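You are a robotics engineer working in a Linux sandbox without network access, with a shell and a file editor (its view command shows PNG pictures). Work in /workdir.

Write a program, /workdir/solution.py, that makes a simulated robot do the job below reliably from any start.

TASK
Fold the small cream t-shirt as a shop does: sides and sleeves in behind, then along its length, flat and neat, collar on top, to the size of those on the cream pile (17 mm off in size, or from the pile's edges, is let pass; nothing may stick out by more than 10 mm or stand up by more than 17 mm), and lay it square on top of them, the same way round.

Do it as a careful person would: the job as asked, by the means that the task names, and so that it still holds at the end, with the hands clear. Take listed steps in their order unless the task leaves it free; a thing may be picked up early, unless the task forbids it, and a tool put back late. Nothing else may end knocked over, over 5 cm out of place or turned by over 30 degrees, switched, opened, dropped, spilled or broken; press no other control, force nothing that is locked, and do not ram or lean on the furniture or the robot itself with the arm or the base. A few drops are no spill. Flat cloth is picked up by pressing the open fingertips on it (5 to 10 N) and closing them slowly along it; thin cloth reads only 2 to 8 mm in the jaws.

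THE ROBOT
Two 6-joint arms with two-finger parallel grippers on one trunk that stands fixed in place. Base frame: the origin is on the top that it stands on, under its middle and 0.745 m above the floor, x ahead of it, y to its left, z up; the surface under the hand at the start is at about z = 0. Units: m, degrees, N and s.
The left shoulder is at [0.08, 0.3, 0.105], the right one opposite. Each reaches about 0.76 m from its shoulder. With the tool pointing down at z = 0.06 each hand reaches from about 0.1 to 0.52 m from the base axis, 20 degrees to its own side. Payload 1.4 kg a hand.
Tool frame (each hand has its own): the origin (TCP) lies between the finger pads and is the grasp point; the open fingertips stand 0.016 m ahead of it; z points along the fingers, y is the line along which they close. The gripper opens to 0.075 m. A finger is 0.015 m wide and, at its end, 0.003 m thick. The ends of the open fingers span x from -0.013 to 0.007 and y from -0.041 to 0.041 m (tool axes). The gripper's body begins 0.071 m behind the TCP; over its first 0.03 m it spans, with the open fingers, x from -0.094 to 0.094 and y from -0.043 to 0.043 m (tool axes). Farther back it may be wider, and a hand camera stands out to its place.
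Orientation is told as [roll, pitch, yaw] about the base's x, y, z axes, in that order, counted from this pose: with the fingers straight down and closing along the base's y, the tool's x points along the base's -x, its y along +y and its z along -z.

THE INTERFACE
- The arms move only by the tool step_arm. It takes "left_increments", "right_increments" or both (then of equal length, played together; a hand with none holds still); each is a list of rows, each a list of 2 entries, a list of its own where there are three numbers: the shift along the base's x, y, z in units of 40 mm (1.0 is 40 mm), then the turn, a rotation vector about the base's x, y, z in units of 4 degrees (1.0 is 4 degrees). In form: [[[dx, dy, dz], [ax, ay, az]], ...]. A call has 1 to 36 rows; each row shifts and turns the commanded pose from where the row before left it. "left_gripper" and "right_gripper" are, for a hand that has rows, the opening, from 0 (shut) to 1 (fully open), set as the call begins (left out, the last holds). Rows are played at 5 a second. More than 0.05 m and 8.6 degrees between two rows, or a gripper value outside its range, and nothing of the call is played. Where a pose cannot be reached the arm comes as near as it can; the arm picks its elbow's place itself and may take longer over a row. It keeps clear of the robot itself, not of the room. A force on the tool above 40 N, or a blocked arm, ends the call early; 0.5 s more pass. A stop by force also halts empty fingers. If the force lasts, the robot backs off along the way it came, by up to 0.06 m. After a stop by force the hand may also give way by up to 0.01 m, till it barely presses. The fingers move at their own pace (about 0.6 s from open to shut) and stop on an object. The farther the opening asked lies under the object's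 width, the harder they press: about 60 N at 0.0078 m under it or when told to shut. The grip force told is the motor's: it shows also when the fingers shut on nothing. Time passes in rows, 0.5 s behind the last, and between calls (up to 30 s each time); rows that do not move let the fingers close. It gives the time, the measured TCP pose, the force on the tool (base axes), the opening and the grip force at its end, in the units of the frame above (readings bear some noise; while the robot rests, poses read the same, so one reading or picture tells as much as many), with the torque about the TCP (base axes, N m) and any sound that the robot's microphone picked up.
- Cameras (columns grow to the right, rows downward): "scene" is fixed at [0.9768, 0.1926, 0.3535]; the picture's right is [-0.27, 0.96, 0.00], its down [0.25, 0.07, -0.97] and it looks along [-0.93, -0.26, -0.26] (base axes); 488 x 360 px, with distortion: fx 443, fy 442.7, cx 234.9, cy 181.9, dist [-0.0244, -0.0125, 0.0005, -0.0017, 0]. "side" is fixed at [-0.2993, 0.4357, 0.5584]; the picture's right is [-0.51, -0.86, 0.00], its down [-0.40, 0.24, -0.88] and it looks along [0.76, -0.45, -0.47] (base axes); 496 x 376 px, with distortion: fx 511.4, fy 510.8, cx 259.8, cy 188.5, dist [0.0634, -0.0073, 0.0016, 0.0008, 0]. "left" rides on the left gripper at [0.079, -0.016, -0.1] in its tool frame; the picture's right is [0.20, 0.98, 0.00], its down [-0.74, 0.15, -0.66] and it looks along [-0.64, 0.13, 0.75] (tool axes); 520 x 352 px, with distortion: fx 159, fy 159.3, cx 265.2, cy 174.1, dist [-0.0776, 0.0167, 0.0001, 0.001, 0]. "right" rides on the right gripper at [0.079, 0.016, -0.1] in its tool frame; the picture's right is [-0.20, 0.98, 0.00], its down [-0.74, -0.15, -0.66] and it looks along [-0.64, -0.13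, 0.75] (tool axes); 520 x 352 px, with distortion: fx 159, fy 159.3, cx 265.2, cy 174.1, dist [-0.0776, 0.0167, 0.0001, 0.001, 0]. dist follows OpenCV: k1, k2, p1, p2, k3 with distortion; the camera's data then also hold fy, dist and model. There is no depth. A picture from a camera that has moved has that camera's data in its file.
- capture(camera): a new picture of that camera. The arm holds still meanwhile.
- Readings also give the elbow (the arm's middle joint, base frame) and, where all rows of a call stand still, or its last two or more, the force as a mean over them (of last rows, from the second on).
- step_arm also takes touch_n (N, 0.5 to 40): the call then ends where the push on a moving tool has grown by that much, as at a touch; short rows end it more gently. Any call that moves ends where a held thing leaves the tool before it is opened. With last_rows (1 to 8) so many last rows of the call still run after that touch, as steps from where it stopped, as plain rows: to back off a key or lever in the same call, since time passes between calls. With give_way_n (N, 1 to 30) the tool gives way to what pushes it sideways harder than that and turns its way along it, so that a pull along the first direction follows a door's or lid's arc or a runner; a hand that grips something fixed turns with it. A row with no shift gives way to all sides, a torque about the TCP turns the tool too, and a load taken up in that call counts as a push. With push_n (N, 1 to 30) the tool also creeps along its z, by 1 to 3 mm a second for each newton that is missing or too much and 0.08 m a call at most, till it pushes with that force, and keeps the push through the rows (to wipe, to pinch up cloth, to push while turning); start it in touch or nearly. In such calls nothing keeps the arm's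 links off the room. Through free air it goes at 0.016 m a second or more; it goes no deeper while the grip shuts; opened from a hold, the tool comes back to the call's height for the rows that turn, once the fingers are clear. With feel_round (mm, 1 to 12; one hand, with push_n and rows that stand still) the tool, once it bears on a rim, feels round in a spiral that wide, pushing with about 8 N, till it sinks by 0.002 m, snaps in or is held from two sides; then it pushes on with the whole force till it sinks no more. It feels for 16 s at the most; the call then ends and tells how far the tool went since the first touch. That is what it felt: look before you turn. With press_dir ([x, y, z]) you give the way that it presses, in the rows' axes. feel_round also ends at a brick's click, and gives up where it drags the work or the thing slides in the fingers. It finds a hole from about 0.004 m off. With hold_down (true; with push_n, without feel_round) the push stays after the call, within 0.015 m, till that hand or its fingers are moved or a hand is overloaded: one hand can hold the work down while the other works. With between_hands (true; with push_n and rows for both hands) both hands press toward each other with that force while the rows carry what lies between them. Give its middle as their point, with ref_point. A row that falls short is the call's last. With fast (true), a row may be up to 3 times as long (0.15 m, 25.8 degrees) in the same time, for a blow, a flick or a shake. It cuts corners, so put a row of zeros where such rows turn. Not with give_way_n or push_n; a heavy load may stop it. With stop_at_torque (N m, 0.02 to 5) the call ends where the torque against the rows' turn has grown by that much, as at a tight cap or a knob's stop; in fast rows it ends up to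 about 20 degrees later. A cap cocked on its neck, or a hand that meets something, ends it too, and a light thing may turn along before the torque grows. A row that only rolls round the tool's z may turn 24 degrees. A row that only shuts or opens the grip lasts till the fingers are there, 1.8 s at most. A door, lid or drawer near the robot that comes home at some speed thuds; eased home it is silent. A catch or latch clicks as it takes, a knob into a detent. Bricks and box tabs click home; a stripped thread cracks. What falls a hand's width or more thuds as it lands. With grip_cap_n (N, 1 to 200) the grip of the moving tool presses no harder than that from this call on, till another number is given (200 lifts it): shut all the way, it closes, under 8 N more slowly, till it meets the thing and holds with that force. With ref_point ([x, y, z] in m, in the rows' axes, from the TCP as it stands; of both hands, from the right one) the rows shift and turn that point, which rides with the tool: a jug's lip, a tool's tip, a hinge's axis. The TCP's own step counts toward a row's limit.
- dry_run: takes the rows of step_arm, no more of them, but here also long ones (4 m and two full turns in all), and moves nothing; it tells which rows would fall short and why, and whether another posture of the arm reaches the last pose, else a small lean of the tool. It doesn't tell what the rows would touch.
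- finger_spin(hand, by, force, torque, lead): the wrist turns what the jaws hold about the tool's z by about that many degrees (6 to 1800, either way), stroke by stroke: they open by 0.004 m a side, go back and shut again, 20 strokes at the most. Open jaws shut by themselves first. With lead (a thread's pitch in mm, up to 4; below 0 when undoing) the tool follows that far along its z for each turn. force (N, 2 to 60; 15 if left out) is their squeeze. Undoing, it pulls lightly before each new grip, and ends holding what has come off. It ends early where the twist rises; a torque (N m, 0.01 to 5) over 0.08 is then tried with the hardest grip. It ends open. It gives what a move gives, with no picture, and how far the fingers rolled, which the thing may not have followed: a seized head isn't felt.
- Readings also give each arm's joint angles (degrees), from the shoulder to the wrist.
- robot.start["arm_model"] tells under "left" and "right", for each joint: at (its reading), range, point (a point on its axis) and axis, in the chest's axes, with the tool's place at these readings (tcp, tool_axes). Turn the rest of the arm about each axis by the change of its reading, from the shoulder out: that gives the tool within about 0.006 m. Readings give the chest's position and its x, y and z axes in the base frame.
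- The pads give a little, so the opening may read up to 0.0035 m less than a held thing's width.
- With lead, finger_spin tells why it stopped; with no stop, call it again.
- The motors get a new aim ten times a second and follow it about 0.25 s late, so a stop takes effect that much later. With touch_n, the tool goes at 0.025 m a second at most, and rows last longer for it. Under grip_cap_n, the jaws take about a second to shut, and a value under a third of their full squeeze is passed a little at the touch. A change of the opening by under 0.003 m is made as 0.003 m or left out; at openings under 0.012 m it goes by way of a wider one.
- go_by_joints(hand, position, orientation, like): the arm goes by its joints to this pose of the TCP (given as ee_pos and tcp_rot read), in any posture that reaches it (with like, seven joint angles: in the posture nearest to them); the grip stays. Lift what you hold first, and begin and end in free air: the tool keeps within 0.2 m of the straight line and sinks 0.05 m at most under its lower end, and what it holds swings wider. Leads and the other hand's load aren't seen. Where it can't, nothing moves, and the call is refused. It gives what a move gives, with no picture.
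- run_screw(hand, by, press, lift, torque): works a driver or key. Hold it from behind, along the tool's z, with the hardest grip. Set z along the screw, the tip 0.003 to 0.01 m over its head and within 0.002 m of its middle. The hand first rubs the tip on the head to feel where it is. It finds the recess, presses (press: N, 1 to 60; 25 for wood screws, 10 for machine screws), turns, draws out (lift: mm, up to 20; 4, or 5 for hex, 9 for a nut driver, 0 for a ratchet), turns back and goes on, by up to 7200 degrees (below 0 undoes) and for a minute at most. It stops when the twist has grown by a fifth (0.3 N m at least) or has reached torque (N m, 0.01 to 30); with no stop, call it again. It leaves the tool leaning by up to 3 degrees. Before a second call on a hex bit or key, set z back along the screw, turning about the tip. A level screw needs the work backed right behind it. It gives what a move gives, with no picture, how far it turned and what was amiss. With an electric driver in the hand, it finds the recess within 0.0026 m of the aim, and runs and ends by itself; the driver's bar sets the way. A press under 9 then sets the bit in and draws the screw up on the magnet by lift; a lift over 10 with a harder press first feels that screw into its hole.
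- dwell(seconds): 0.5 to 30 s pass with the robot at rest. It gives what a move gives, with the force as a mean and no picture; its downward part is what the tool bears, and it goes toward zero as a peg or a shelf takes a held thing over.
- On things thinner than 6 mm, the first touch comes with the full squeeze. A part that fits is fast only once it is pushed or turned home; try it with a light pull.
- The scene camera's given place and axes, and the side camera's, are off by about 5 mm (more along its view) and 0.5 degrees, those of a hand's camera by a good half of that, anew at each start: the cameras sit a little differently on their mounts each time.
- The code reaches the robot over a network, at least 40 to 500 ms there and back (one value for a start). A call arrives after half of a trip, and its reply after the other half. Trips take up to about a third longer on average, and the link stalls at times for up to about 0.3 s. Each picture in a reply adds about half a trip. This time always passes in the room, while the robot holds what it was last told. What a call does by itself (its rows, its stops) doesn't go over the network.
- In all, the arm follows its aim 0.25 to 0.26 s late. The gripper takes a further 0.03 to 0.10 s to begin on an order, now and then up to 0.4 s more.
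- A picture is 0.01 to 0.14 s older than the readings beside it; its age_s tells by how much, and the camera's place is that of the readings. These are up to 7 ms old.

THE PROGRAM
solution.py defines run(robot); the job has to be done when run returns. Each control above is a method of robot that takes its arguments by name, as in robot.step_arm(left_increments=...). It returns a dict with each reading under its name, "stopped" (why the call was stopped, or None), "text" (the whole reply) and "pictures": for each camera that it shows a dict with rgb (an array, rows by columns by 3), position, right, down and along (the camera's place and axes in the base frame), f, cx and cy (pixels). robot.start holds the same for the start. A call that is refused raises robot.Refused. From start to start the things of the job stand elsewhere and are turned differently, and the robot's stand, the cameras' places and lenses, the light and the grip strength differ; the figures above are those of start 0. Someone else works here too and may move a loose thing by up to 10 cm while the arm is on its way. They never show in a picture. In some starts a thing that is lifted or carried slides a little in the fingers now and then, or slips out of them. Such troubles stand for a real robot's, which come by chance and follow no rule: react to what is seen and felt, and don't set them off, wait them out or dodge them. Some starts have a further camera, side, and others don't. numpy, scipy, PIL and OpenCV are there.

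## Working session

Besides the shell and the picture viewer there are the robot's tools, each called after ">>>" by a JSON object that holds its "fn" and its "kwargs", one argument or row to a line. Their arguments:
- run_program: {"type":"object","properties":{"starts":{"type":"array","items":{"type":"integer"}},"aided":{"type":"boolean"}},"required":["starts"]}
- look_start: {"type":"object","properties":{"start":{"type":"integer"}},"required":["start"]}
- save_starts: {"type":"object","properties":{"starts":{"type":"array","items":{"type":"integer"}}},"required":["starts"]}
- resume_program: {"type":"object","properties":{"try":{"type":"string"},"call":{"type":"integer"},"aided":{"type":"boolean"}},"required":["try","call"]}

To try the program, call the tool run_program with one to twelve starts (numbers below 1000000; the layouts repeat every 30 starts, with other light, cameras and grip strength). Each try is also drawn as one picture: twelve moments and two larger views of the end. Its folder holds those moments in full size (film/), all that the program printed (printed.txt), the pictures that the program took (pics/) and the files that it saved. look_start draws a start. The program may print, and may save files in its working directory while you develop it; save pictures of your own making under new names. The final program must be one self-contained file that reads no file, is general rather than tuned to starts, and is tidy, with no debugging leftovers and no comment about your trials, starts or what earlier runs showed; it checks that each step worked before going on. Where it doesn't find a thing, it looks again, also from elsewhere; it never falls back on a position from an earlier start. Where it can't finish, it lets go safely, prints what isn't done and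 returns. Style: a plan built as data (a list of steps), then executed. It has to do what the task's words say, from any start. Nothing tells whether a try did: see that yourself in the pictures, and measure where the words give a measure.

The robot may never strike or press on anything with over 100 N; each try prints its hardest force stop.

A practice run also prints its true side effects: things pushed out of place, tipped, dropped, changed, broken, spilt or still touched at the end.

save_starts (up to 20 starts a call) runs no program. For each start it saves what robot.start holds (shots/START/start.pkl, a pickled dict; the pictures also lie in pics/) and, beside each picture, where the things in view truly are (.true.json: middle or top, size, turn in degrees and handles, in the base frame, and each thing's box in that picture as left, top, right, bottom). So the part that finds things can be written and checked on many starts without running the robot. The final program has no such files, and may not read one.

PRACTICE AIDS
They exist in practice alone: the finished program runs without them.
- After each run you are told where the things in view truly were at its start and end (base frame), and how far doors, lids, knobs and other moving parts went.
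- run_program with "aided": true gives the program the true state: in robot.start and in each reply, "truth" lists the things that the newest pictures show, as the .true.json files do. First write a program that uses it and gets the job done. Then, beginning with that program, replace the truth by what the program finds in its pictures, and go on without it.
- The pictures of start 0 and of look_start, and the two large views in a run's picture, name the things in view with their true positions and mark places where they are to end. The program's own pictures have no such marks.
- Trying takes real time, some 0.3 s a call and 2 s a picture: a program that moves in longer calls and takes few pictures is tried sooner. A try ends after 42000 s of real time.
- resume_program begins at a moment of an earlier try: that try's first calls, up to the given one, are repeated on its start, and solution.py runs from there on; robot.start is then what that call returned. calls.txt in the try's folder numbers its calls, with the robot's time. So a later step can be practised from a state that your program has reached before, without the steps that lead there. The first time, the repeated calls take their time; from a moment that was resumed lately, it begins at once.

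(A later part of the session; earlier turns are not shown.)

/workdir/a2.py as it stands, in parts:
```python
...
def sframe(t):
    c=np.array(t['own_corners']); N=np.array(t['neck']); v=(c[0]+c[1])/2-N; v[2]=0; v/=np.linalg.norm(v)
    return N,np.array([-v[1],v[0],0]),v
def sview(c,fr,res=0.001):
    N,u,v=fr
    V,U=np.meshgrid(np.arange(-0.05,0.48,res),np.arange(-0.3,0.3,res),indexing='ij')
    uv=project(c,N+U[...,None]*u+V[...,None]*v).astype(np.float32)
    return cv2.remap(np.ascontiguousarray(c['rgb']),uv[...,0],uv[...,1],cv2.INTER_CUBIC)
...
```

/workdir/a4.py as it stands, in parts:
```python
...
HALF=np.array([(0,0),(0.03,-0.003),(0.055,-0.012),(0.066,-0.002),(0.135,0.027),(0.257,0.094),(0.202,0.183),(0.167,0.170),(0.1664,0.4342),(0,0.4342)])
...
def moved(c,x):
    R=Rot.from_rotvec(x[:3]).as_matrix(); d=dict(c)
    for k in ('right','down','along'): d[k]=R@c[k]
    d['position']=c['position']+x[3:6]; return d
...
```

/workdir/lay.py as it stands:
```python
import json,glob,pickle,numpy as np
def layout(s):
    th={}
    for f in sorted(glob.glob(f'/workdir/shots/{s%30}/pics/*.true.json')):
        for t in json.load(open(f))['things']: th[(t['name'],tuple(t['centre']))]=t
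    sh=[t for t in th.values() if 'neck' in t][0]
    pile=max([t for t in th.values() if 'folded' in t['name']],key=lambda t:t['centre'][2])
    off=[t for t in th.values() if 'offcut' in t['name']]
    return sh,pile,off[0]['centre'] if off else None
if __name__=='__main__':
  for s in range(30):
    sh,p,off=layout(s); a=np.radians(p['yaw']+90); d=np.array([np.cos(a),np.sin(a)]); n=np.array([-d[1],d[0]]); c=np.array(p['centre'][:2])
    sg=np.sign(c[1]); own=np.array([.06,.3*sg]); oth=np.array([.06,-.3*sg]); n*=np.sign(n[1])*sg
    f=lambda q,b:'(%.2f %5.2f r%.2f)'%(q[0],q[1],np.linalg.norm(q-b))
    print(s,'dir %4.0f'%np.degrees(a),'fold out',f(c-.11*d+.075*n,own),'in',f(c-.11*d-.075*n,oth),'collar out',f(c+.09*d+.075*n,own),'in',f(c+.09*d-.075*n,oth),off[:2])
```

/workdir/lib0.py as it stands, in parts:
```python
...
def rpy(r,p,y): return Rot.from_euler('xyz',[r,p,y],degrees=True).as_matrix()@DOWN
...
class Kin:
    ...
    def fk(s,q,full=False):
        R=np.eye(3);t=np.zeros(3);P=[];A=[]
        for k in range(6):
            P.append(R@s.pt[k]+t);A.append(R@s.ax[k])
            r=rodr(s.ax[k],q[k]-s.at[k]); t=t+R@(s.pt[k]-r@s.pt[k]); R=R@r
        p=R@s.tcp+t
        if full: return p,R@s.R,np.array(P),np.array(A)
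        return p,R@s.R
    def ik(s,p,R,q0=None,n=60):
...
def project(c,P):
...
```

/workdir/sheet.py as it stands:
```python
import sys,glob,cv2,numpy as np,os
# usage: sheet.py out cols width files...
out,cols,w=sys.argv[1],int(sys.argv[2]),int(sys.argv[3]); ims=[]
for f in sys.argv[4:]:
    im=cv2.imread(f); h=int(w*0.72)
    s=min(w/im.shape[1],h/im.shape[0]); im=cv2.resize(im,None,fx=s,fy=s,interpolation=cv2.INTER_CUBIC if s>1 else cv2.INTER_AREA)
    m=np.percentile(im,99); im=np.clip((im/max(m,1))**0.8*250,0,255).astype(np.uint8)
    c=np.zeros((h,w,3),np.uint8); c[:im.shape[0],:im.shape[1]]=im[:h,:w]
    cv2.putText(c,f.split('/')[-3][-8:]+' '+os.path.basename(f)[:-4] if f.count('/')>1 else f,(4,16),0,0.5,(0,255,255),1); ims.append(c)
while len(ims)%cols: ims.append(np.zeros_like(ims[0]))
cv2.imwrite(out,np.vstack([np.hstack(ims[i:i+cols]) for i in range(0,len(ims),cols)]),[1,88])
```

```bash
cd /workdir; cat > c1.py <<'E'
from lib0 import *
import re
S=[]
for s in (18,26,12,48):
    d=pickle.load(open(f'runs/007_start{s}/dry.pkl','rb')); st=pickle.load(open(f'runs/007_start{s}/cal.pkl','rb'))['start']
    K={h:Kin(st,h) for h in ('left','right')}
    for tg,t in d['out']: S.append((K,d['cmd'],d['last'],tg,t))
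if __name__=='__main__':
  rows=[]
  for K,cmd,last,tg,t in S:
    if len(tg)==1:
        h=list(tg)[0]; p,R,q=tg[h]; sg=1 if h=='left' else -1; b=np.array([.06,.3*sg,0]); tip=p+.016*R[:,2]
        r=np.hypot(*(tip-b)[:2])
        if r<0.16 and p[2]<0.11:
            e=(tip-b)*[1,1,0]/r
            m=re.search(r'short by ([\d.]+) m and ([\d.]+)',t)
            rows.append((r,'r %.3f z %.3f radial tilt %4.0f side %4.0f cam.rad %5.2f q'%(r,tip[2],np.degrees(np.arcsin(R[:,2]@e)),np.degrees(np.arcsin(R[:,2]@np.cross([0,0,1],e))),R[:,0]@e),np.round(np.degrees(q)),m.groups() if m else t[:12]))
  for r in sorted(rows,key=lambda r:r[0]): print(*r[1:])
E
python c1.py
```

```text
r 0.071 z 0.076 radial tilt   -3 side   -2 cam.rad -0.60 q [-14. -37. 137.  82.  88. -37.] ('0.011', '2.0')
r 0.075 z 0.023 radial tilt    6 side  -13 cam.rad  0.10 q [ 67. -59. 153.  79.  78. -91.] ('0.077', '42.0')
r 0.075 z 0.092 radial tilt  -10 side   -2 cam.rad -0.94 q [ 69. -24. 130.  85.  91.  -9.] ('0.021', '7.0')
r 0.077 z 0.010 radial tilt    8 side   10 cam.rad -0.26 q [ 11. -57. 156.  71.  82. -64.] ('0.057', '17.0')
r 0.078 z 0.013 radial tilt  -10 side  -18 cam.rad -0.76 q [ 43. -21. 146.  68.  75. -54.] ('0.027', '10.0')
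r 0.079 z 0.055 radial tilt  -24 side   -7 cam.rad  0.10 q [-86. -15. 136.  83.  93.  72.] ('0.012', '7.0')
r 0.082 z 0.075 radial tilt   -9 side   15 cam.rad  0.04 q [-96. -24. 136.  84.  84.  51.] every row is
r 0.082 z 0.007 radial tilt  -13 side   15 cam.rad  0.01 q [ 37. -26. 149.  72. 104.  96.] ('0.044', '10.0')
r 0.082 z 0.044 radial tilt    6 side   14 cam.rad -0.60 q [ 90. -33. 146.  72. 104. -12.] ('0.057', '22.0')
r 0.084 z 0.046 radial tilt   38 side   12 cam.rad -0.14 q [-144.  -33.  155.   83.   57.  -28.] ('0.065', '34.0')
r 0.085 z 0.025 radial tilt   15 side  -10 cam.rad -0.06 q [ -4. -67. 155.  75.  85. -68.] ('0.053', '15.0')
r 0.086 z 0.067 radial tilt    5 side   -2 cam.rad -0.29 q [-24. -45. 141.  78.  90. -50.] ('0.004', '1.0')
r 0.087 z 0.052 radial tilt  -11 side    1 cam.rad -0.09 q [ 17. -27. 140.  78.  87. -65.] every row is
r 0.089 z 0.044 radial tilt  -25 side   -2 cam.rad -0.91 q [ 12.  -2. 132.  75.  92.   4.] every row is
r 0.092 z 0.056 radial tilt  -12 side  -19 cam.rad -0.82 q [-42. -10. 134.  76.  79.   4.] every row is
r 0.093 z 0.054 radial tilt    3 side   19 cam.rad -0.91 q [-39. -31. 140.  75.  71. -44.] ('0.027', '3.0')
r 0.093 z 0.015 radial tilt  -14 side    1 cam.rad -0.87 q [ 42. -12. 141.  64.  93.  22.] every row is
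r 0.094 z 0.042 radial tilt   34 side    9 cam.rad -0.69 q [-87. -76. 154.  74.  68. -48.] ('0.133', '20.0')
r 0.095 z 0.014 radial tilt  -21 side   10 cam.rad  0.07 q [-22. -14. 142.  73.  79. -94.] every row is
r 0.097 z 0.057 radial tilt  -15 side  -10 cam.rad -0.72 q [  2. -12. 133.  76.  85.  21.] every row is
r 0.099 z 0.048 radial tilt  -13 side   15 cam.rad -0.82 q [-50. -14. 135.  75.  77. -42.] every row is
r 0.100 z 0.067 radial tilt   40 side   -0 cam.rad -0.76 q [  5. -79. 150.  71.  79.  -8.] ('0.1', '10.0')
r 0.101 z 0.074 radial tilt   33 side   17 cam.rad -0.79 q [-53. -45. 145.  81.  52. -38.] ('0.072', '11.0')
r 0.102 z 0.062 radial tilt   -4 side   26 cam.rad -0.49 q [ 34. -24. 136.  82.  66. -83.] every row is
r 0.103 z 0.062 radial tilt   10 side   27 cam.rad -0.70 q [-86. -34. 140.  79.  61. -73.] every row is
r 0.103 z 0.070 radial tilt   24 side   -5 cam.rad -0.90 q [-29. -55. 144.  70.  77.  -6.] ('0.059', '6.0')
r 0.104 z 0.069 radial tilt    4 side  -26 cam.rad -0.30 q [ 31. -35. 138.  83.  65. -94.] every row is
r 0.104 z 0.070 radial tilt  -17 side    1 cam.rad -0.61 q [ 36. -13. 129.  80.  94.  42.] every row is
r 0.105 z 0.054 radial tilt  -12 side   12 cam.rad -0.34 q [ 83. -14. 135.  75.  95. -42.] every row is
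r 0.105 z 0.080 radial tilt   29 side  -23 cam.rad -0.83 q [-109.  -43.  142.   83.   51.  -64.] ('0.099', '21.0')
r 0.106 z 0.047 radial tilt   -3 side   -5 cam.rad -0.87 q [ 18. -23. 138.  69.  94. -15.] ('0.031', '7.0')
r 0.106 z 0.017 radial tilt   25 side   22 cam.rad -0.27 q [-104.  -25.  156.   62.   58.    5.] ('0.033', '16.0')
r 0.108 z 0.043 radial tilt   -8 side   -2 cam.rad -0.99 q [ 57. -17. 136.  69.  92.   4.] ('0.073', '16.0')
r 0.109 z 0.075 radial tilt  -22 side  -23 cam.rad -0.79 q [ -2.   3. 124.  84.  77.   0.] every row is
r 0.110 z 0.088 radial tilt    3 side  -10 cam.rad -0.65 q [ 99. -29. 132.  78. 100. -23.] every row is
r 0.111 z 0.074 radial tilt   24 side  -23 cam.rad -0.55 q [ 33. -49. 143.  80.  56. -82.] ('0.014', '6.0')
r 0.113 z 0.083 radial tilt   24 side  -19 cam.rad -0.63 q [  4. -52. 141.  76. 117.  64.] every row is
r 0.113 z 0.016 radial tilt   46 side    4 cam.rad -0.69 q [ 66. -83. 163.  73. 129.  42.] ('0.133', '14.0')
r 0.114 z 0.082 radial tilt   18 side   24 cam.rad -0.02 q [-83. -27. 142.  80.  62.  27.] every row is
r 0.115 z 0.015 radial tilt   16 side   25 cam.rad -0.77 q [ 20. -35. 151.  63.  60. -64.] ('0.013', '4.0')
r 0.118 z 0.031 radial tilt  -13 side  -23 cam.rad -0.65 q [-35.   1. 133.  69.  76.  15.] every row is
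r 0.119 z 0.073 radial tilt   36 side   21 cam.rad -0.61 q [ 56. -34. 147.  76. 132.  22.] ('0.068', '20.0')
r 0.119 z 0.064 radial tilt   21 side   17 cam.rad -0.08 q [ 36. -36. 147.  73. 117. -29.] every row is
r 0.120 z 0.008 radial tilt    5 side  -15 cam.rad -0.79 q [ 55. -20. 147.  56. 106. -10.] ('0.096', '26.0')
r 0.121 z 0.060 radial tilt   38 side   -7 cam.rad -0.31 q [ -2. -78. 154.  68.  74.  33.] ('0.036', '6.0')
r 0.122 z 0.055 radial tilt   22 side  -12 cam.rad -0.31 q [ 74. -59. 149.  68.  78. -65.] ('0.061', '28.0')
r 0.124 z 0.075 radial tilt    4 side    0 cam.rad -0.17 q [ 25. -35. 137.  75.  91. -60.] every row is
r 0.124 z 0.076 radial tilt    8 side   14 cam.rad -0.58 q [ 93. -28. 136.  73. 106. -22.] every row is
r 0.125 z 0.072 radial tilt  -14 side  -18 cam.rad -0.36 q [-29. -14. 127.  83.  73. -78.] every row is
r 0.126 z 0.077 radial tilt   43 side   17 cam.rad -0.73 q [ 11. -52. 148.  77.  43. -54.] ('0.105', '29.0')
r 0.128 z 0.038 radial tilt  -23 side  -28 cam.rad  0.03 q [ 65.  11. 128.  78. 101. -50.] every row is
r 0.128 z 0.042 radial tilt  -16 side   -9 cam.rad -0.79 q [ 16.  -3. 129.  71.  95. -20.] every row is
r 0.130 z 0.087 radial tilt   -4 side   18 cam.rad -0.88 q [ 18. -16. 125.  80.  73. -41.] every row is
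r 0.130 z 0.094 radial tilt   33 side  -20 cam.rad -0.84 q [-57. -44. 140.  75.  51. -37.] ('0.047', '8.0')
r 0.131 z 0.049 radial tilt   -1 side  -24 cam.rad -0.80 q [ 36.  -9. 134.  69.  70.   4.] every row is
r 0.132 z 0.024 radial tilt   47 side   -1 cam.rad  0.04 q [ 48. -60. 167.  75. 137.   3.] ('0.046', '13.0')
r 0.133 z 0.094 radial tilt   13 side    3 cam.rad  0.03 q [-63. -42. 137.  76.  81.  62.] every row is
r 0.134 z 0.093 radial tilt  -14 side  -10 cam.rad -0.86 q [-73.  -5. 119.  83.  83.  12.] every row is
r 0.136 z 0.059 radial tilt   12 side   -8 cam.rad -0.95 q [ 26. -33. 139.  63. 101.  -1.] ('0.046', '7.0')
r 0.137 z 0.051 radial tilt  -14 side  -24 cam.rad -0.01 q [  -8.  -12.  130.   81.   69. -107.] every row is
r 0.138 z 0.020 radial tilt    8 side  -24 cam.rad -0.85 q [ -5. -22. 144.  59.  64. -50.] every row is
r 0.138 z 0.089 radial tilt   19 side  -20 cam.rad -0.08 q [ -3. -31. 139.  75. 117. -37.] every row is
r 0.139 z 0.077 radial tilt   31 side   13 cam.rad -0.22 q [-122.  -43.  147.   69.   57.   25.] every row is
r 0.139 z 0.014 radial tilt   -0 side   14 cam.rad -0.11 q [  4. -26. 145.  62.  76. -85.] every row is
r 0.141 z 0.009 radial tilt   10 side   12 cam.rad -0.49 q [-21. -34. 150.  54. 103.  60.] every row is
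r 0.143 z 0.011 radial tilt   18 side  -12 cam.rad -0.75 q [-26. -41. 153.  50.  76. -40.] ('0.057', '4.0')
r 0.145 z 0.018 radial tilt    1 side   -2 cam.rad  0.10 q [-46. -26. 146.  60.  88.  76.] every row is
r 0.145 z 0.062 radial tilt   24 side   13 cam.rad -0.86 q [ 52. -40. 144.  60.  67.  -3.] ('0.116', '25.0')
r 0.146 z 0.059 radial tilt   40 side  -16 cam.rad -0.29 q [ 63. -73. 155.  63. 121.  73.] ('0.032', '4.0')
r 0.146 z 0.033 radial tilt   36 side  -13 cam.rad -0.81 q [  6. -54. 156.  52.  60. -20.] ('0.111', '19.0')
r 0.148 z 0.092 radial tilt   35 side    2 cam.rad -0.70 q [ 44. -59. 144.  60.  85.  20.] ('0.067', '9.0')
r 0.148 z 0.023 radial tilt   37 side   15 cam.rad -0.19 q [ 69. -77. 163.  58. 111.  73.] ('0.07', '7.0')
r 0.149 z 0.062 radial tilt   10 side   -3 cam.rad -0.94 q [-61. -28. 135.  63.  85.  10.] every row is
r 0.149 z 0.064 radial tilt   35 side   12 cam.rad -0.68 q [ 30. -48. 149.  59.  57.   2.] ('0.117', '20.0')
r 0.150 z 0.048 radial tilt   48 side    2 cam.rad -0.57 q [-29. -75. 160.  55.  60.   5.] ('0.081', '15.0')
r 0.151 z 0.059 radial tilt  -20 side  -28 cam.rad -0.86 q [ 97.  13. 117.  81. 108.   7.] ('0.005', '2.0')
r 0.152 z 0.017 radial tilt   34 side  -22 cam.rad -0.23 q [-21. -23. 159.  48.  48.  19.] every row is
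r 0.153 z 0.080 radial tilt    2 side   22 cam.rad -0.88 q [-11. -12. 126.  73. 111.  -2.] every row is
r 0.154 z 0.053 radial tilt   29 side  -16 cam.rad  0.09 q [ 13. -37. 153.  61.  56.  45.] every row is
r 0.154 z 0.013 radial tilt   23 side   -6 cam.rad -0.90 q [ 18. -41. 154.  45.  81. -16.] ('0.091', '14.0')
r 0.155 z 0.075 radial tilt   42 side    6 cam.rad -0.74 q [-46. -64. 151.  55. 112.   7.] ('0.093', '27.0')
r 0.155 z 0.038 radial tilt    5 side  -27 cam.rad -0.87 q [ 49. -14. 135.  64. 117.  50.] every row is
r 0.156 z 0.051 radial tilt   25 side  -20 cam.rad -0.51 q [ 20. -28. 147.  58.  57.  17.] every row is
r 0.156 z 0.063 radial tilt   20 side  -10 cam.rad -0.75 q [-10. -35. 141.  59.  72.  15.] every row is
r 0.158 z 0.095 radial tilt   18 side   13 cam.rad -0.08 q [-67. -33. 137.  70.  68.  50.] every row is
r 0.158 z 0.007 radial tilt   -3 side  -20 cam.rad -0.36 q [-50. -14. 140.  59. 109.  78.] every row is
```

```bash
cd /workdir; python sheet.py v/s.jpg 3 640 runs/006_start25/pics/000_side.png runs/006_start25/pics/016_side.png runs/006_start25/pics/033_side.png runs/006_start25/pics/000_scene.png runs/006_start25/pics/032_scene.png runs/006_start25/pics/030_left.png
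```

```text
(no output)
```

View /workdir/v/s.jpg

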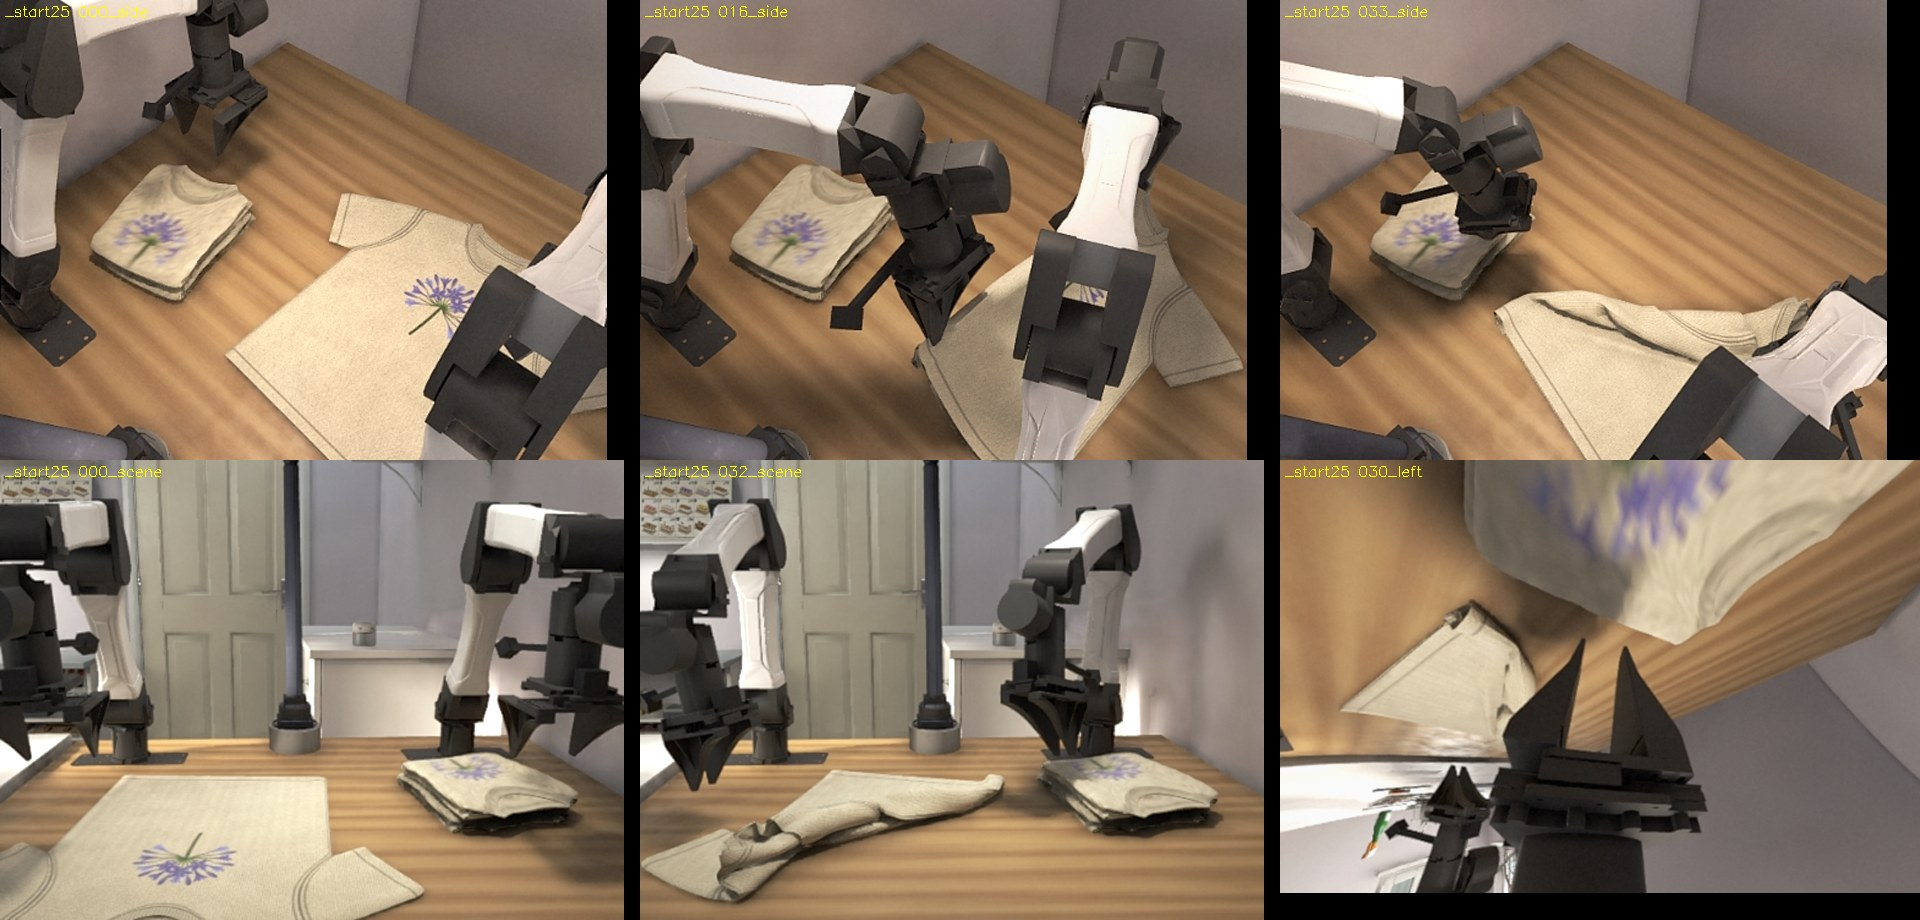

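```bash
cd /workdir; cat > c2.py <<'E'
from c1 import *
def frames(K,q):
    R=np.eye(3);t=np.zeros(3);out=[]
    p,Rt,P,A=K.fk(q,True); return p,Rt,P,A
data=[]
for K,cmd,last,tg,t in S:
    fr={}; bad=False
    for h in ('left','right'):
        q=np.radians(np.array(last[h+'_joint angles'])[[0,1,3,4,5,6]]); L=[]
        for f in np.linspace(0.3,1,10):
            if h in tg:
                p0,R0=cmd[h]; p,R,_=tg[h]
                q,e=K[h].ik(p0+f*(p-p0),Rot.from_rotvec(f*Rot.from_matrix(R@R0.T).as_rotvec()).as_matrix()@R0,q)
                if e>2e-3: bad=True
            L.append(K[h].fk(q,True))
        fr[h]=L
    data.append((fr,list(tg),t,bad))
pickle.dump(data,open('c2.pkl','wb'))
from collections import Counter
print(Counter((len(d[1]),'body' in d[2],'other' in d[2],'every' in d[2],d[3]) for d in data))
E
time python c2.py
```

```text
Counter({(2, False, False, True, False): 870, (1, False, False, True, False): 375, (1, True, False, False, False): 80, (2, False, True, False, False): 50, (2, True, True, False, False): 8, (1, False, True, False, False): 8, (2, True, False, False, False): 4, (1, True, True, False, False): 4, (1, False, False, False, True): 1})
real	0m18.153s
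user	0m17.900s
sys	0m0.263s
```

```bash
cd /workdir; cat > c3.py <<'E'
import pickle,numpy as np
from scipy.optimize import least_squares
data=[d for d in pickle.load(open('c2.pkl','rb')) if not d[3]]
def arr(h): return [np.array([[d[0][h][k][i] for k in range(10)] for d in data]) for i in range(4)]
F={h:arr(h) for h in ('left','right')}
names='base sh u1 u2 u3 elb f0 f1 f2 j4 j5 m5 j6 tip fin railp railm railf cam stalk'.split()
r0=np.array([.045,.045,.03,.03,.03,.045,.035,.03,.03,.04,.035,.035,.035,.012,.03,.03,.03,.025,.022,.012])
def spheres(h,g):
    p,R,P,A=F[h]; s=1 if h=='left' else -1
    P0,P1,P2,P3,P4,P5=[P[...,i,:] for i in range(6)]
    e=P3-P2; e/=np.linalg.norm(e,axis=-1,keepdims=True); n=np.cross(e,A[...,2,:]); f0=P2+0.058*n+0.014*e
    T=lambda x,y,z:p+R@np.array([x,y,z])
    return np.stack([P0*[1,1,0]+[0,0,0.035],P1,P1+.25*(P2-P1),P1+.5*(P2-P1),P1+.75*(P2-P1),P2,f0,f0+(P3-f0)/3,f0+(P3-f0)*2/3,P3,P4,P4+g[0]*s*A[...,4,:],P5,
      T(0,0,0.006),T(-0.022+g[1],0,-0.04),T(-0.062+g[2],0.02,-0.08),T(-0.062+g[2],-0.02,-0.08),T(-0.015+g[3],0,-0.08),T(0.079,-0.016*s,-0.1),T(0.035,-0.008*s,-0.115)],-2)
body=np.array(['body' in d[2] for d in data]); oth=np.array(['other' in d[2] for d in data])
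pole=np.array([[0,0,0.03],[0,0,0.08],[-0.005,0,0.14],[-0.01,0,0.2],[-0.015,0,0.26],[-0.02,0,0.32]])
def dist(x):
    r=r0+x[:20]; g=x[20:24]+[-0.04,0,0,0]; S={h:spheres(h,g) for h in F}
    D=lambda a,b,ra,rb:(np.linalg.norm(a[...,:,None,:]-b[...,None,:,:],axis=-1)-ra[:,None]-rb).reshape(len(data),-1).min(1)
    do=D(S['left'],S['right'],r,r)-x[24]
    ds=np.minimum(*[D(S[h][...,10:,:],S[h][...,:4,:],r[10:],r[:4]) for h in F])-x[25]
    dp=np.minimum(*[D(S[h][...,9:,:],pole,r[9:],np.r_[0.045,[0.02+x[27]]*5]) for h in F])-x[26]
    return do,ds,dp
def res(x):
    do,ds,dp=dist(x); db=np.minimum(ds,dp); h=lambda z:np.logaddexp(0,z/0.003)
    return np.r_[np.where(oth&~body,h(do),np.where(body,0,h(-do))),np.where(body&~oth,h(db),np.where(oth,0,h(-db))),x[:24]/0.006,x[24:]/0.03]
s=least_squares(res,np.zeros(28),loss='soft_l1',x_scale=0.01,max_nfev=12,diff_step=None); x=s.x
print(dict(zip(names,np.round(r0+x[:20],3).tolist())),np.round(x[20:],3))
do,ds,dp=dist(x); db=np.minimum(ds,dp); ok=~body&~oth
print('other fails',np.round(np.sort(do[oth&~body])[-10:]*1e3),'ok',np.round(np.sort(do[ok])[:10]*1e3))
print('body fails',np.round(np.sort(db[body&~oth])[-10:]*1e3),'ok',np.round(np.sort(ds[ok])[:10]*1e3),np.round(np.sort(dp[ok])[:10]*1e3))
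E
time python c3.py
```

```text
{'base': 0.045, 'sh': 0.051, 'u1': 0.036, 'u2': 0.03, 'u3': 0.032, 'elb': 0.052, 'f0': 0.035, 'f1': 0.066, 'f2': 0.034, 'j4': 0.041, 'j5': 0.046, 'm5': 0.024, 'j6': 0.03, 'tip': 0.014, 'fin': 0.026, 'railp': 0.028, 'railm': 0.005, 'railf': 0.025, 'cam': 0.015, 'stalk': 0.01} [ 0.002  0.013  0.016  0.002  0.009  0.002  0.018 -0.028]
other fails [-1. -1. -1.  0.  0.  1.  6.  7.  8. 14.] ok [-20. -18. -15. -10.  -8.  -6.  -3.  -3.  -1.  -1.]
body fails [ 3.  4.  4.  4.  5.  6.  8. 13. 14. 24.] ok [-3. -1. -1. -0.  0.  1.  1.  2.  2.  2.] [-26.  -9.  -5.  -5.  -3.  -2.  -1.  -1.   1.   1.]
real	1m39.948s
user	1m27.294s
sys	0m12.675s
```

```bash
cd /workdir; cat > c4.py <<'E'
from lib0 import *
I=[0,1,3,4,5,6]; np.set_printoptions(precision=2,suppress=True,linewidth=150)
for s in (18,26,12,48):
    d=pickle.load(open(f'runs/007_start{s}/cal.pkl','rb'))
    for h in ('left','right'):
        K=Kin(d['start'],h); E=[];D=[];G=[];prev=None
        for r in d['recs']:
            if r['h']!=h: continue
            qm=np.radians(np.array(r['r'][h+'_joint angles'])[I]); p=np.array(r['r'][h+'_ee_pos']); R=rpy(*r['r'][h+'_tcp_rot'])
            qm,_=K.ik(p,R,qm); qc,e=K.ik(*r['cmd'],qm)
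            if prev is not None:
                pp,Rp=prev; w=Rot.from_matrix(r['cmd'][1]@Rp.T).as_rotvec(); qb,_=K.ik(pp+.85*(r['cmd'][0]-pp),Rot.from_rotvec(w*.85).as_matrix()@Rp,qc)
                _,_,P,A=K.fk(qm,True); M=[(P[1]+P[2])/2,(P[2]+P[3])/2,P[4],p-0.1*R[:,2]]; m=[1.4,1.0,.8,.7]; first=[0,0,1,2,2,3]
                G.append([sum(m[j]*np.cross(M[j]-P[k],[0,0,-9.8])@A[k] for j in range(first[k],4)) for k in range(6)])
                E.append(np.degrees(qm-qc)); D.append(np.tanh(np.degrees(qc-qb)/0.5))
            prev=r['cmd']
        E,D,G=map(np.array,(E,D,G)); out=[]
        for k in range(6):
            X=np.c_[np.ones(len(E)),D[:,k],G[:,k]]; c=np.linalg.lstsq(X,E[:,k],rcond=1e-3)[0]; out.append([*c,np.std(E[:,k]-X@c),np.std(E[:,k])])
        o=np.array(out).T; print(s,h[0],'c',o[0],'dir',o[1],'g',o[2],'res',o[3])
E
python c4.py
```

```text
18 l c [-0.03 -0.22  4.91 -0.64 -0.01  0.01] dir [-0.35 -0.92 -1.04 -0.55 -0.58 -0.52] g [ 0.   -0.03 -0.69  0.07  0.9  -0.08] res [0.18 0.44 0.48 0.38 0.24 0.21]
18 r c [ 0.09  0.   -2.45  0.05  0.29  0.21] dir [-0.35 -0.84 -0.89 -0.73 -0.55 -0.55] g [ 0.    0.04  0.47 -0.21  0.48  1.61] res [0.31 0.51 0.36 0.41 0.26 0.3 ]
26 l c [ 0.03 -0.52 -0.31  0.32  0.21 -0.03] dir [-0.19 -1.08 -1.02 -0.84 -0.64 -0.51] g [ 0.    0.07  0.15 -0.32  0.25  1.52] res [0.24 0.45 0.69 0.44 0.14 0.26]
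26 r c [0.21 0.85 5.67 0.09 0.03 0.17] dir [-0.39 -0.78 -0.86 -0.8  -0.72 -0.66] g [ 0.   -0.07 -1.03 -0.5   0.04 -0.11] res [0.27 0.41 0.45 0.35 0.37 0.28]
12 l c [ 0.42 -0.21  1.66  0.02  0.31  0.29] dir [-0.39 -0.65 -1.05 -0.91 -0.66 -0.65] g [ 0.   -0.02 -0.22  0.01  0.85 -0.53] res [0.28 0.29 0.43 0.33 0.21 0.22]
12 r c [-0.33  0.32 -2.16  0.99 -0.12 -0.41] dir [-0.26 -0.61 -0.9  -1.01 -0.75 -0.52] g [ 0.   -0.07  0.38 -0.75 -0.17  2.23] res [0.29 0.56 0.5  0.3  0.3  0.22]
48 l c [ 0.08  0.45  2.32 -0.52 -0.    0.21] dir [-0.23 -0.67 -0.99 -0.65 -0.52 -0.57] g [ 0.   -0.1  -0.32  0.27  0.64  0.92] res [0.28 0.55 0.54 0.35 0.17 0.28]
48 r c [-0.11  0.25 -4.33  0.3  -0.01 -0.05] dir [-0.26 -0.77 -0.71 -0.66 -0.68 -0.57] g [ 0.   -0.    0.85 -1.01  0.5   0.46] res [0.25 0.43 0.6  0.44 0.17 0.25]
```

```bash
cd /workdir; cat > c5.py <<'E'
# bundle: template shape + free camera poses; then keep per-picture information for error-model study
from a4 import *
F=pickle.load(open('fit4.pkl','rb'))
H0=np.array([(0,0),(0.022,-0.001),(0.04,-0.005),(0.055,-0.012),(0.066,-0.002),(0.135,0.027),(0.257,0.094),(0.202,0.183),(0.167,0.170),(0.1664,0.3),(0.1664,0.4342),(0.08,0.4342),(0,0.4342)])
acc=0;wsum=0
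for S in (18,26,12,48):
    d=pickle.load(open(f'runs/007_start{S}/cal.pkl','rb')); fr=sframe([t for t in d['start']['truth'] if 'neck' in t][0]); N,u,v=fr
    V,U=np.meshgrid(np.arange(-0.04,0.47,0.0005),np.arange(-0.29,0.29,0.0005),indexing='ij'); X=N+U[...,None]*u+V[...,None]*v
    for r,f in zip(d['recs'],F[S]):
        if f[1].sum()<90 or f[4]>0.4: continue
        c=moved(r['pic'],f[0]); uv=project(c,X).astype(np.float32)
        im=cv2.remap(np.ascontiguousarray(c['rgb']),uv[...,0],uv[...,1],cv2.INTER_CUBIC).astype(np.float32)
        D=X-c['position']; dist=np.linalg.norm(D,axis=-1); w=(D[...,2]**2/dist**4*0.04)**3
        ok=cv2.erode((im[...,0]>np.percentile(c['rgb'][...,0],95)*0.4).astype(np.uint8),np.ones((21,21)))
        ref=np.percentile(c['rgb'].reshape(-1,3),93,axis=0)
        w=w*ok; acc=acc+im/ref*w[...,None]; wsum=wsum+w
im=acc/(wsum[...,None]+1e-12); np.save('mean.npy',im)
o=np.clip(im*220,0,255).astype(np.uint8)[:,:,::-1].copy()
P=np.vstack([HALF,(HALF*[-1,1])[::-1]]); 
for p in P: cv2.circle(o,(int((p[0]+.29)/.0005),int((p[1]+.04)/.0005)),2,(0,0,255),-1)
cv2.imwrite('v/a.png',o)
E
time python c5.py
```

```text
real	0m15.115s
user	0m14.947s
sys	0m1.329s
```

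View /workdir/v/a.png

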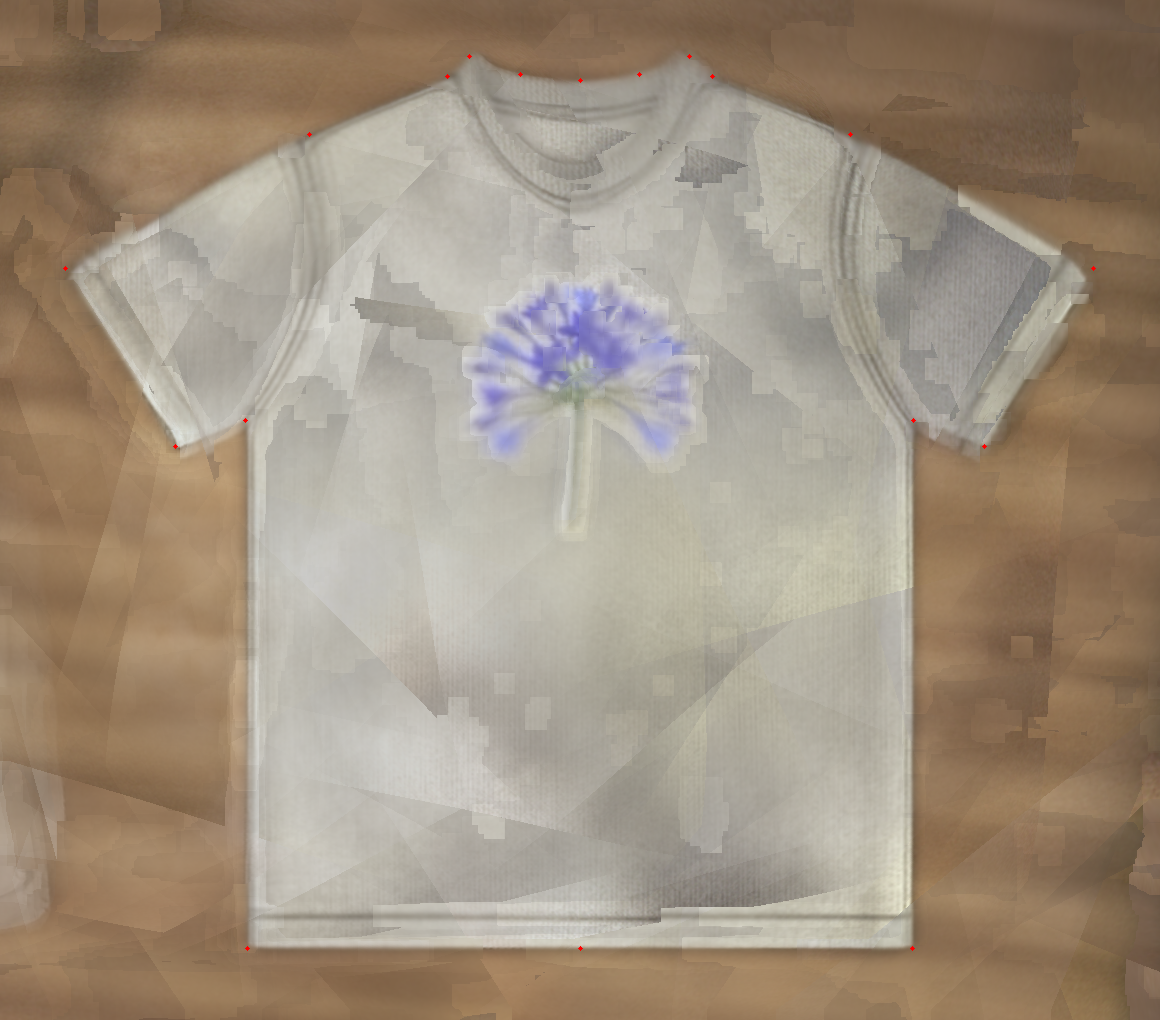

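```bash
cd /workdir; cat > c6.py <<'E'
from a4 import *
from lay import layout
for s in range(0,30,3):
    t=layout(s)[0]; fr=sframe(t); print(s,[(round(float((np.array(c)-fr[0])@fr[1]),3),round(float((np.array(c)-fr[0])@fr[2]),3)) for c in t['own_corners']],t['top_z'])
F=pickle.load(open('fit4.pkl','rb')); rows=[]
for S in (18,26,12,48):
    d=pickle.load(open(f'runs/007_start{S}/cal.pkl','rb')); fr=sframe([t for t in d['start']['truth'] if 'neck' in t][0]); N,u,v=fr
    sc=[f[1].sum()*(f[4]<0.35) for f in F[S]]; ims=[]
    for i in np.argsort(sc)[::-1][:3]:
        c=moved(d['recs'][i]['pic'],F[S][i][0]); im=sview(c,fr)[:300]; im=np.clip(im*(230/np.percentile(im,97)),0,255).astype(np.uint8)[:,:,::-1].copy()
        for p in np.vstack([HALF,HALF*[-1,1]]): cv2.circle(im,(int(round((p[0]+.3)/.001)),int(round((p[1]+.05)/.001))),1,(0,0,255),-1)
        ims.append(im)
    rows.append(np.hstack(ims))
cv2.imwrite('v/a.jpg',np.vstack(rows),[1,92])
E
python c6.py
```

```text
0 [(-0.167, 0.435), (0.167, 0.434), (0.252, 0.089), (-0.252, 0.089)] 0.01
3 [(-0.167, 0.435), (0.167, 0.435), (0.253, 0.089), (-0.252, 0.088)] 0.008
6 [(-0.166, 0.435), (0.166, 0.435), (0.253, 0.089), (-0.253, 0.088)] 0.009
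9 [(-0.166, 0.435), (0.166, 0.435), (0.252, 0.089), (-0.252, 0.088)] 0.009
12 [(-0.167, 0.435), (0.167, 0.434), (0.252, 0.087), (-0.253, 0.089)] 0.009
15 [(-0.167, 0.434), (0.167, 0.435), (0.252, 0.088), (-0.253, 0.089)] 0.008
18 [(-0.166, 0.434), (0.166, 0.434), (0.252, 0.088), (-0.252, 0.089)] 0.008
21 [(-0.166, 0.434), (0.166, 0.434), (0.252, 0.089), (-0.252, 0.088)] 0.008
24 [(-0.167, 0.434), (0.167, 0.435), (0.253, 0.089), (-0.252, 0.088)] 0.008
27 [(-0.166, 0.434), (0.166, 0.435), (0.252, 0.089), (-0.252, 0.088)] 0.009
```

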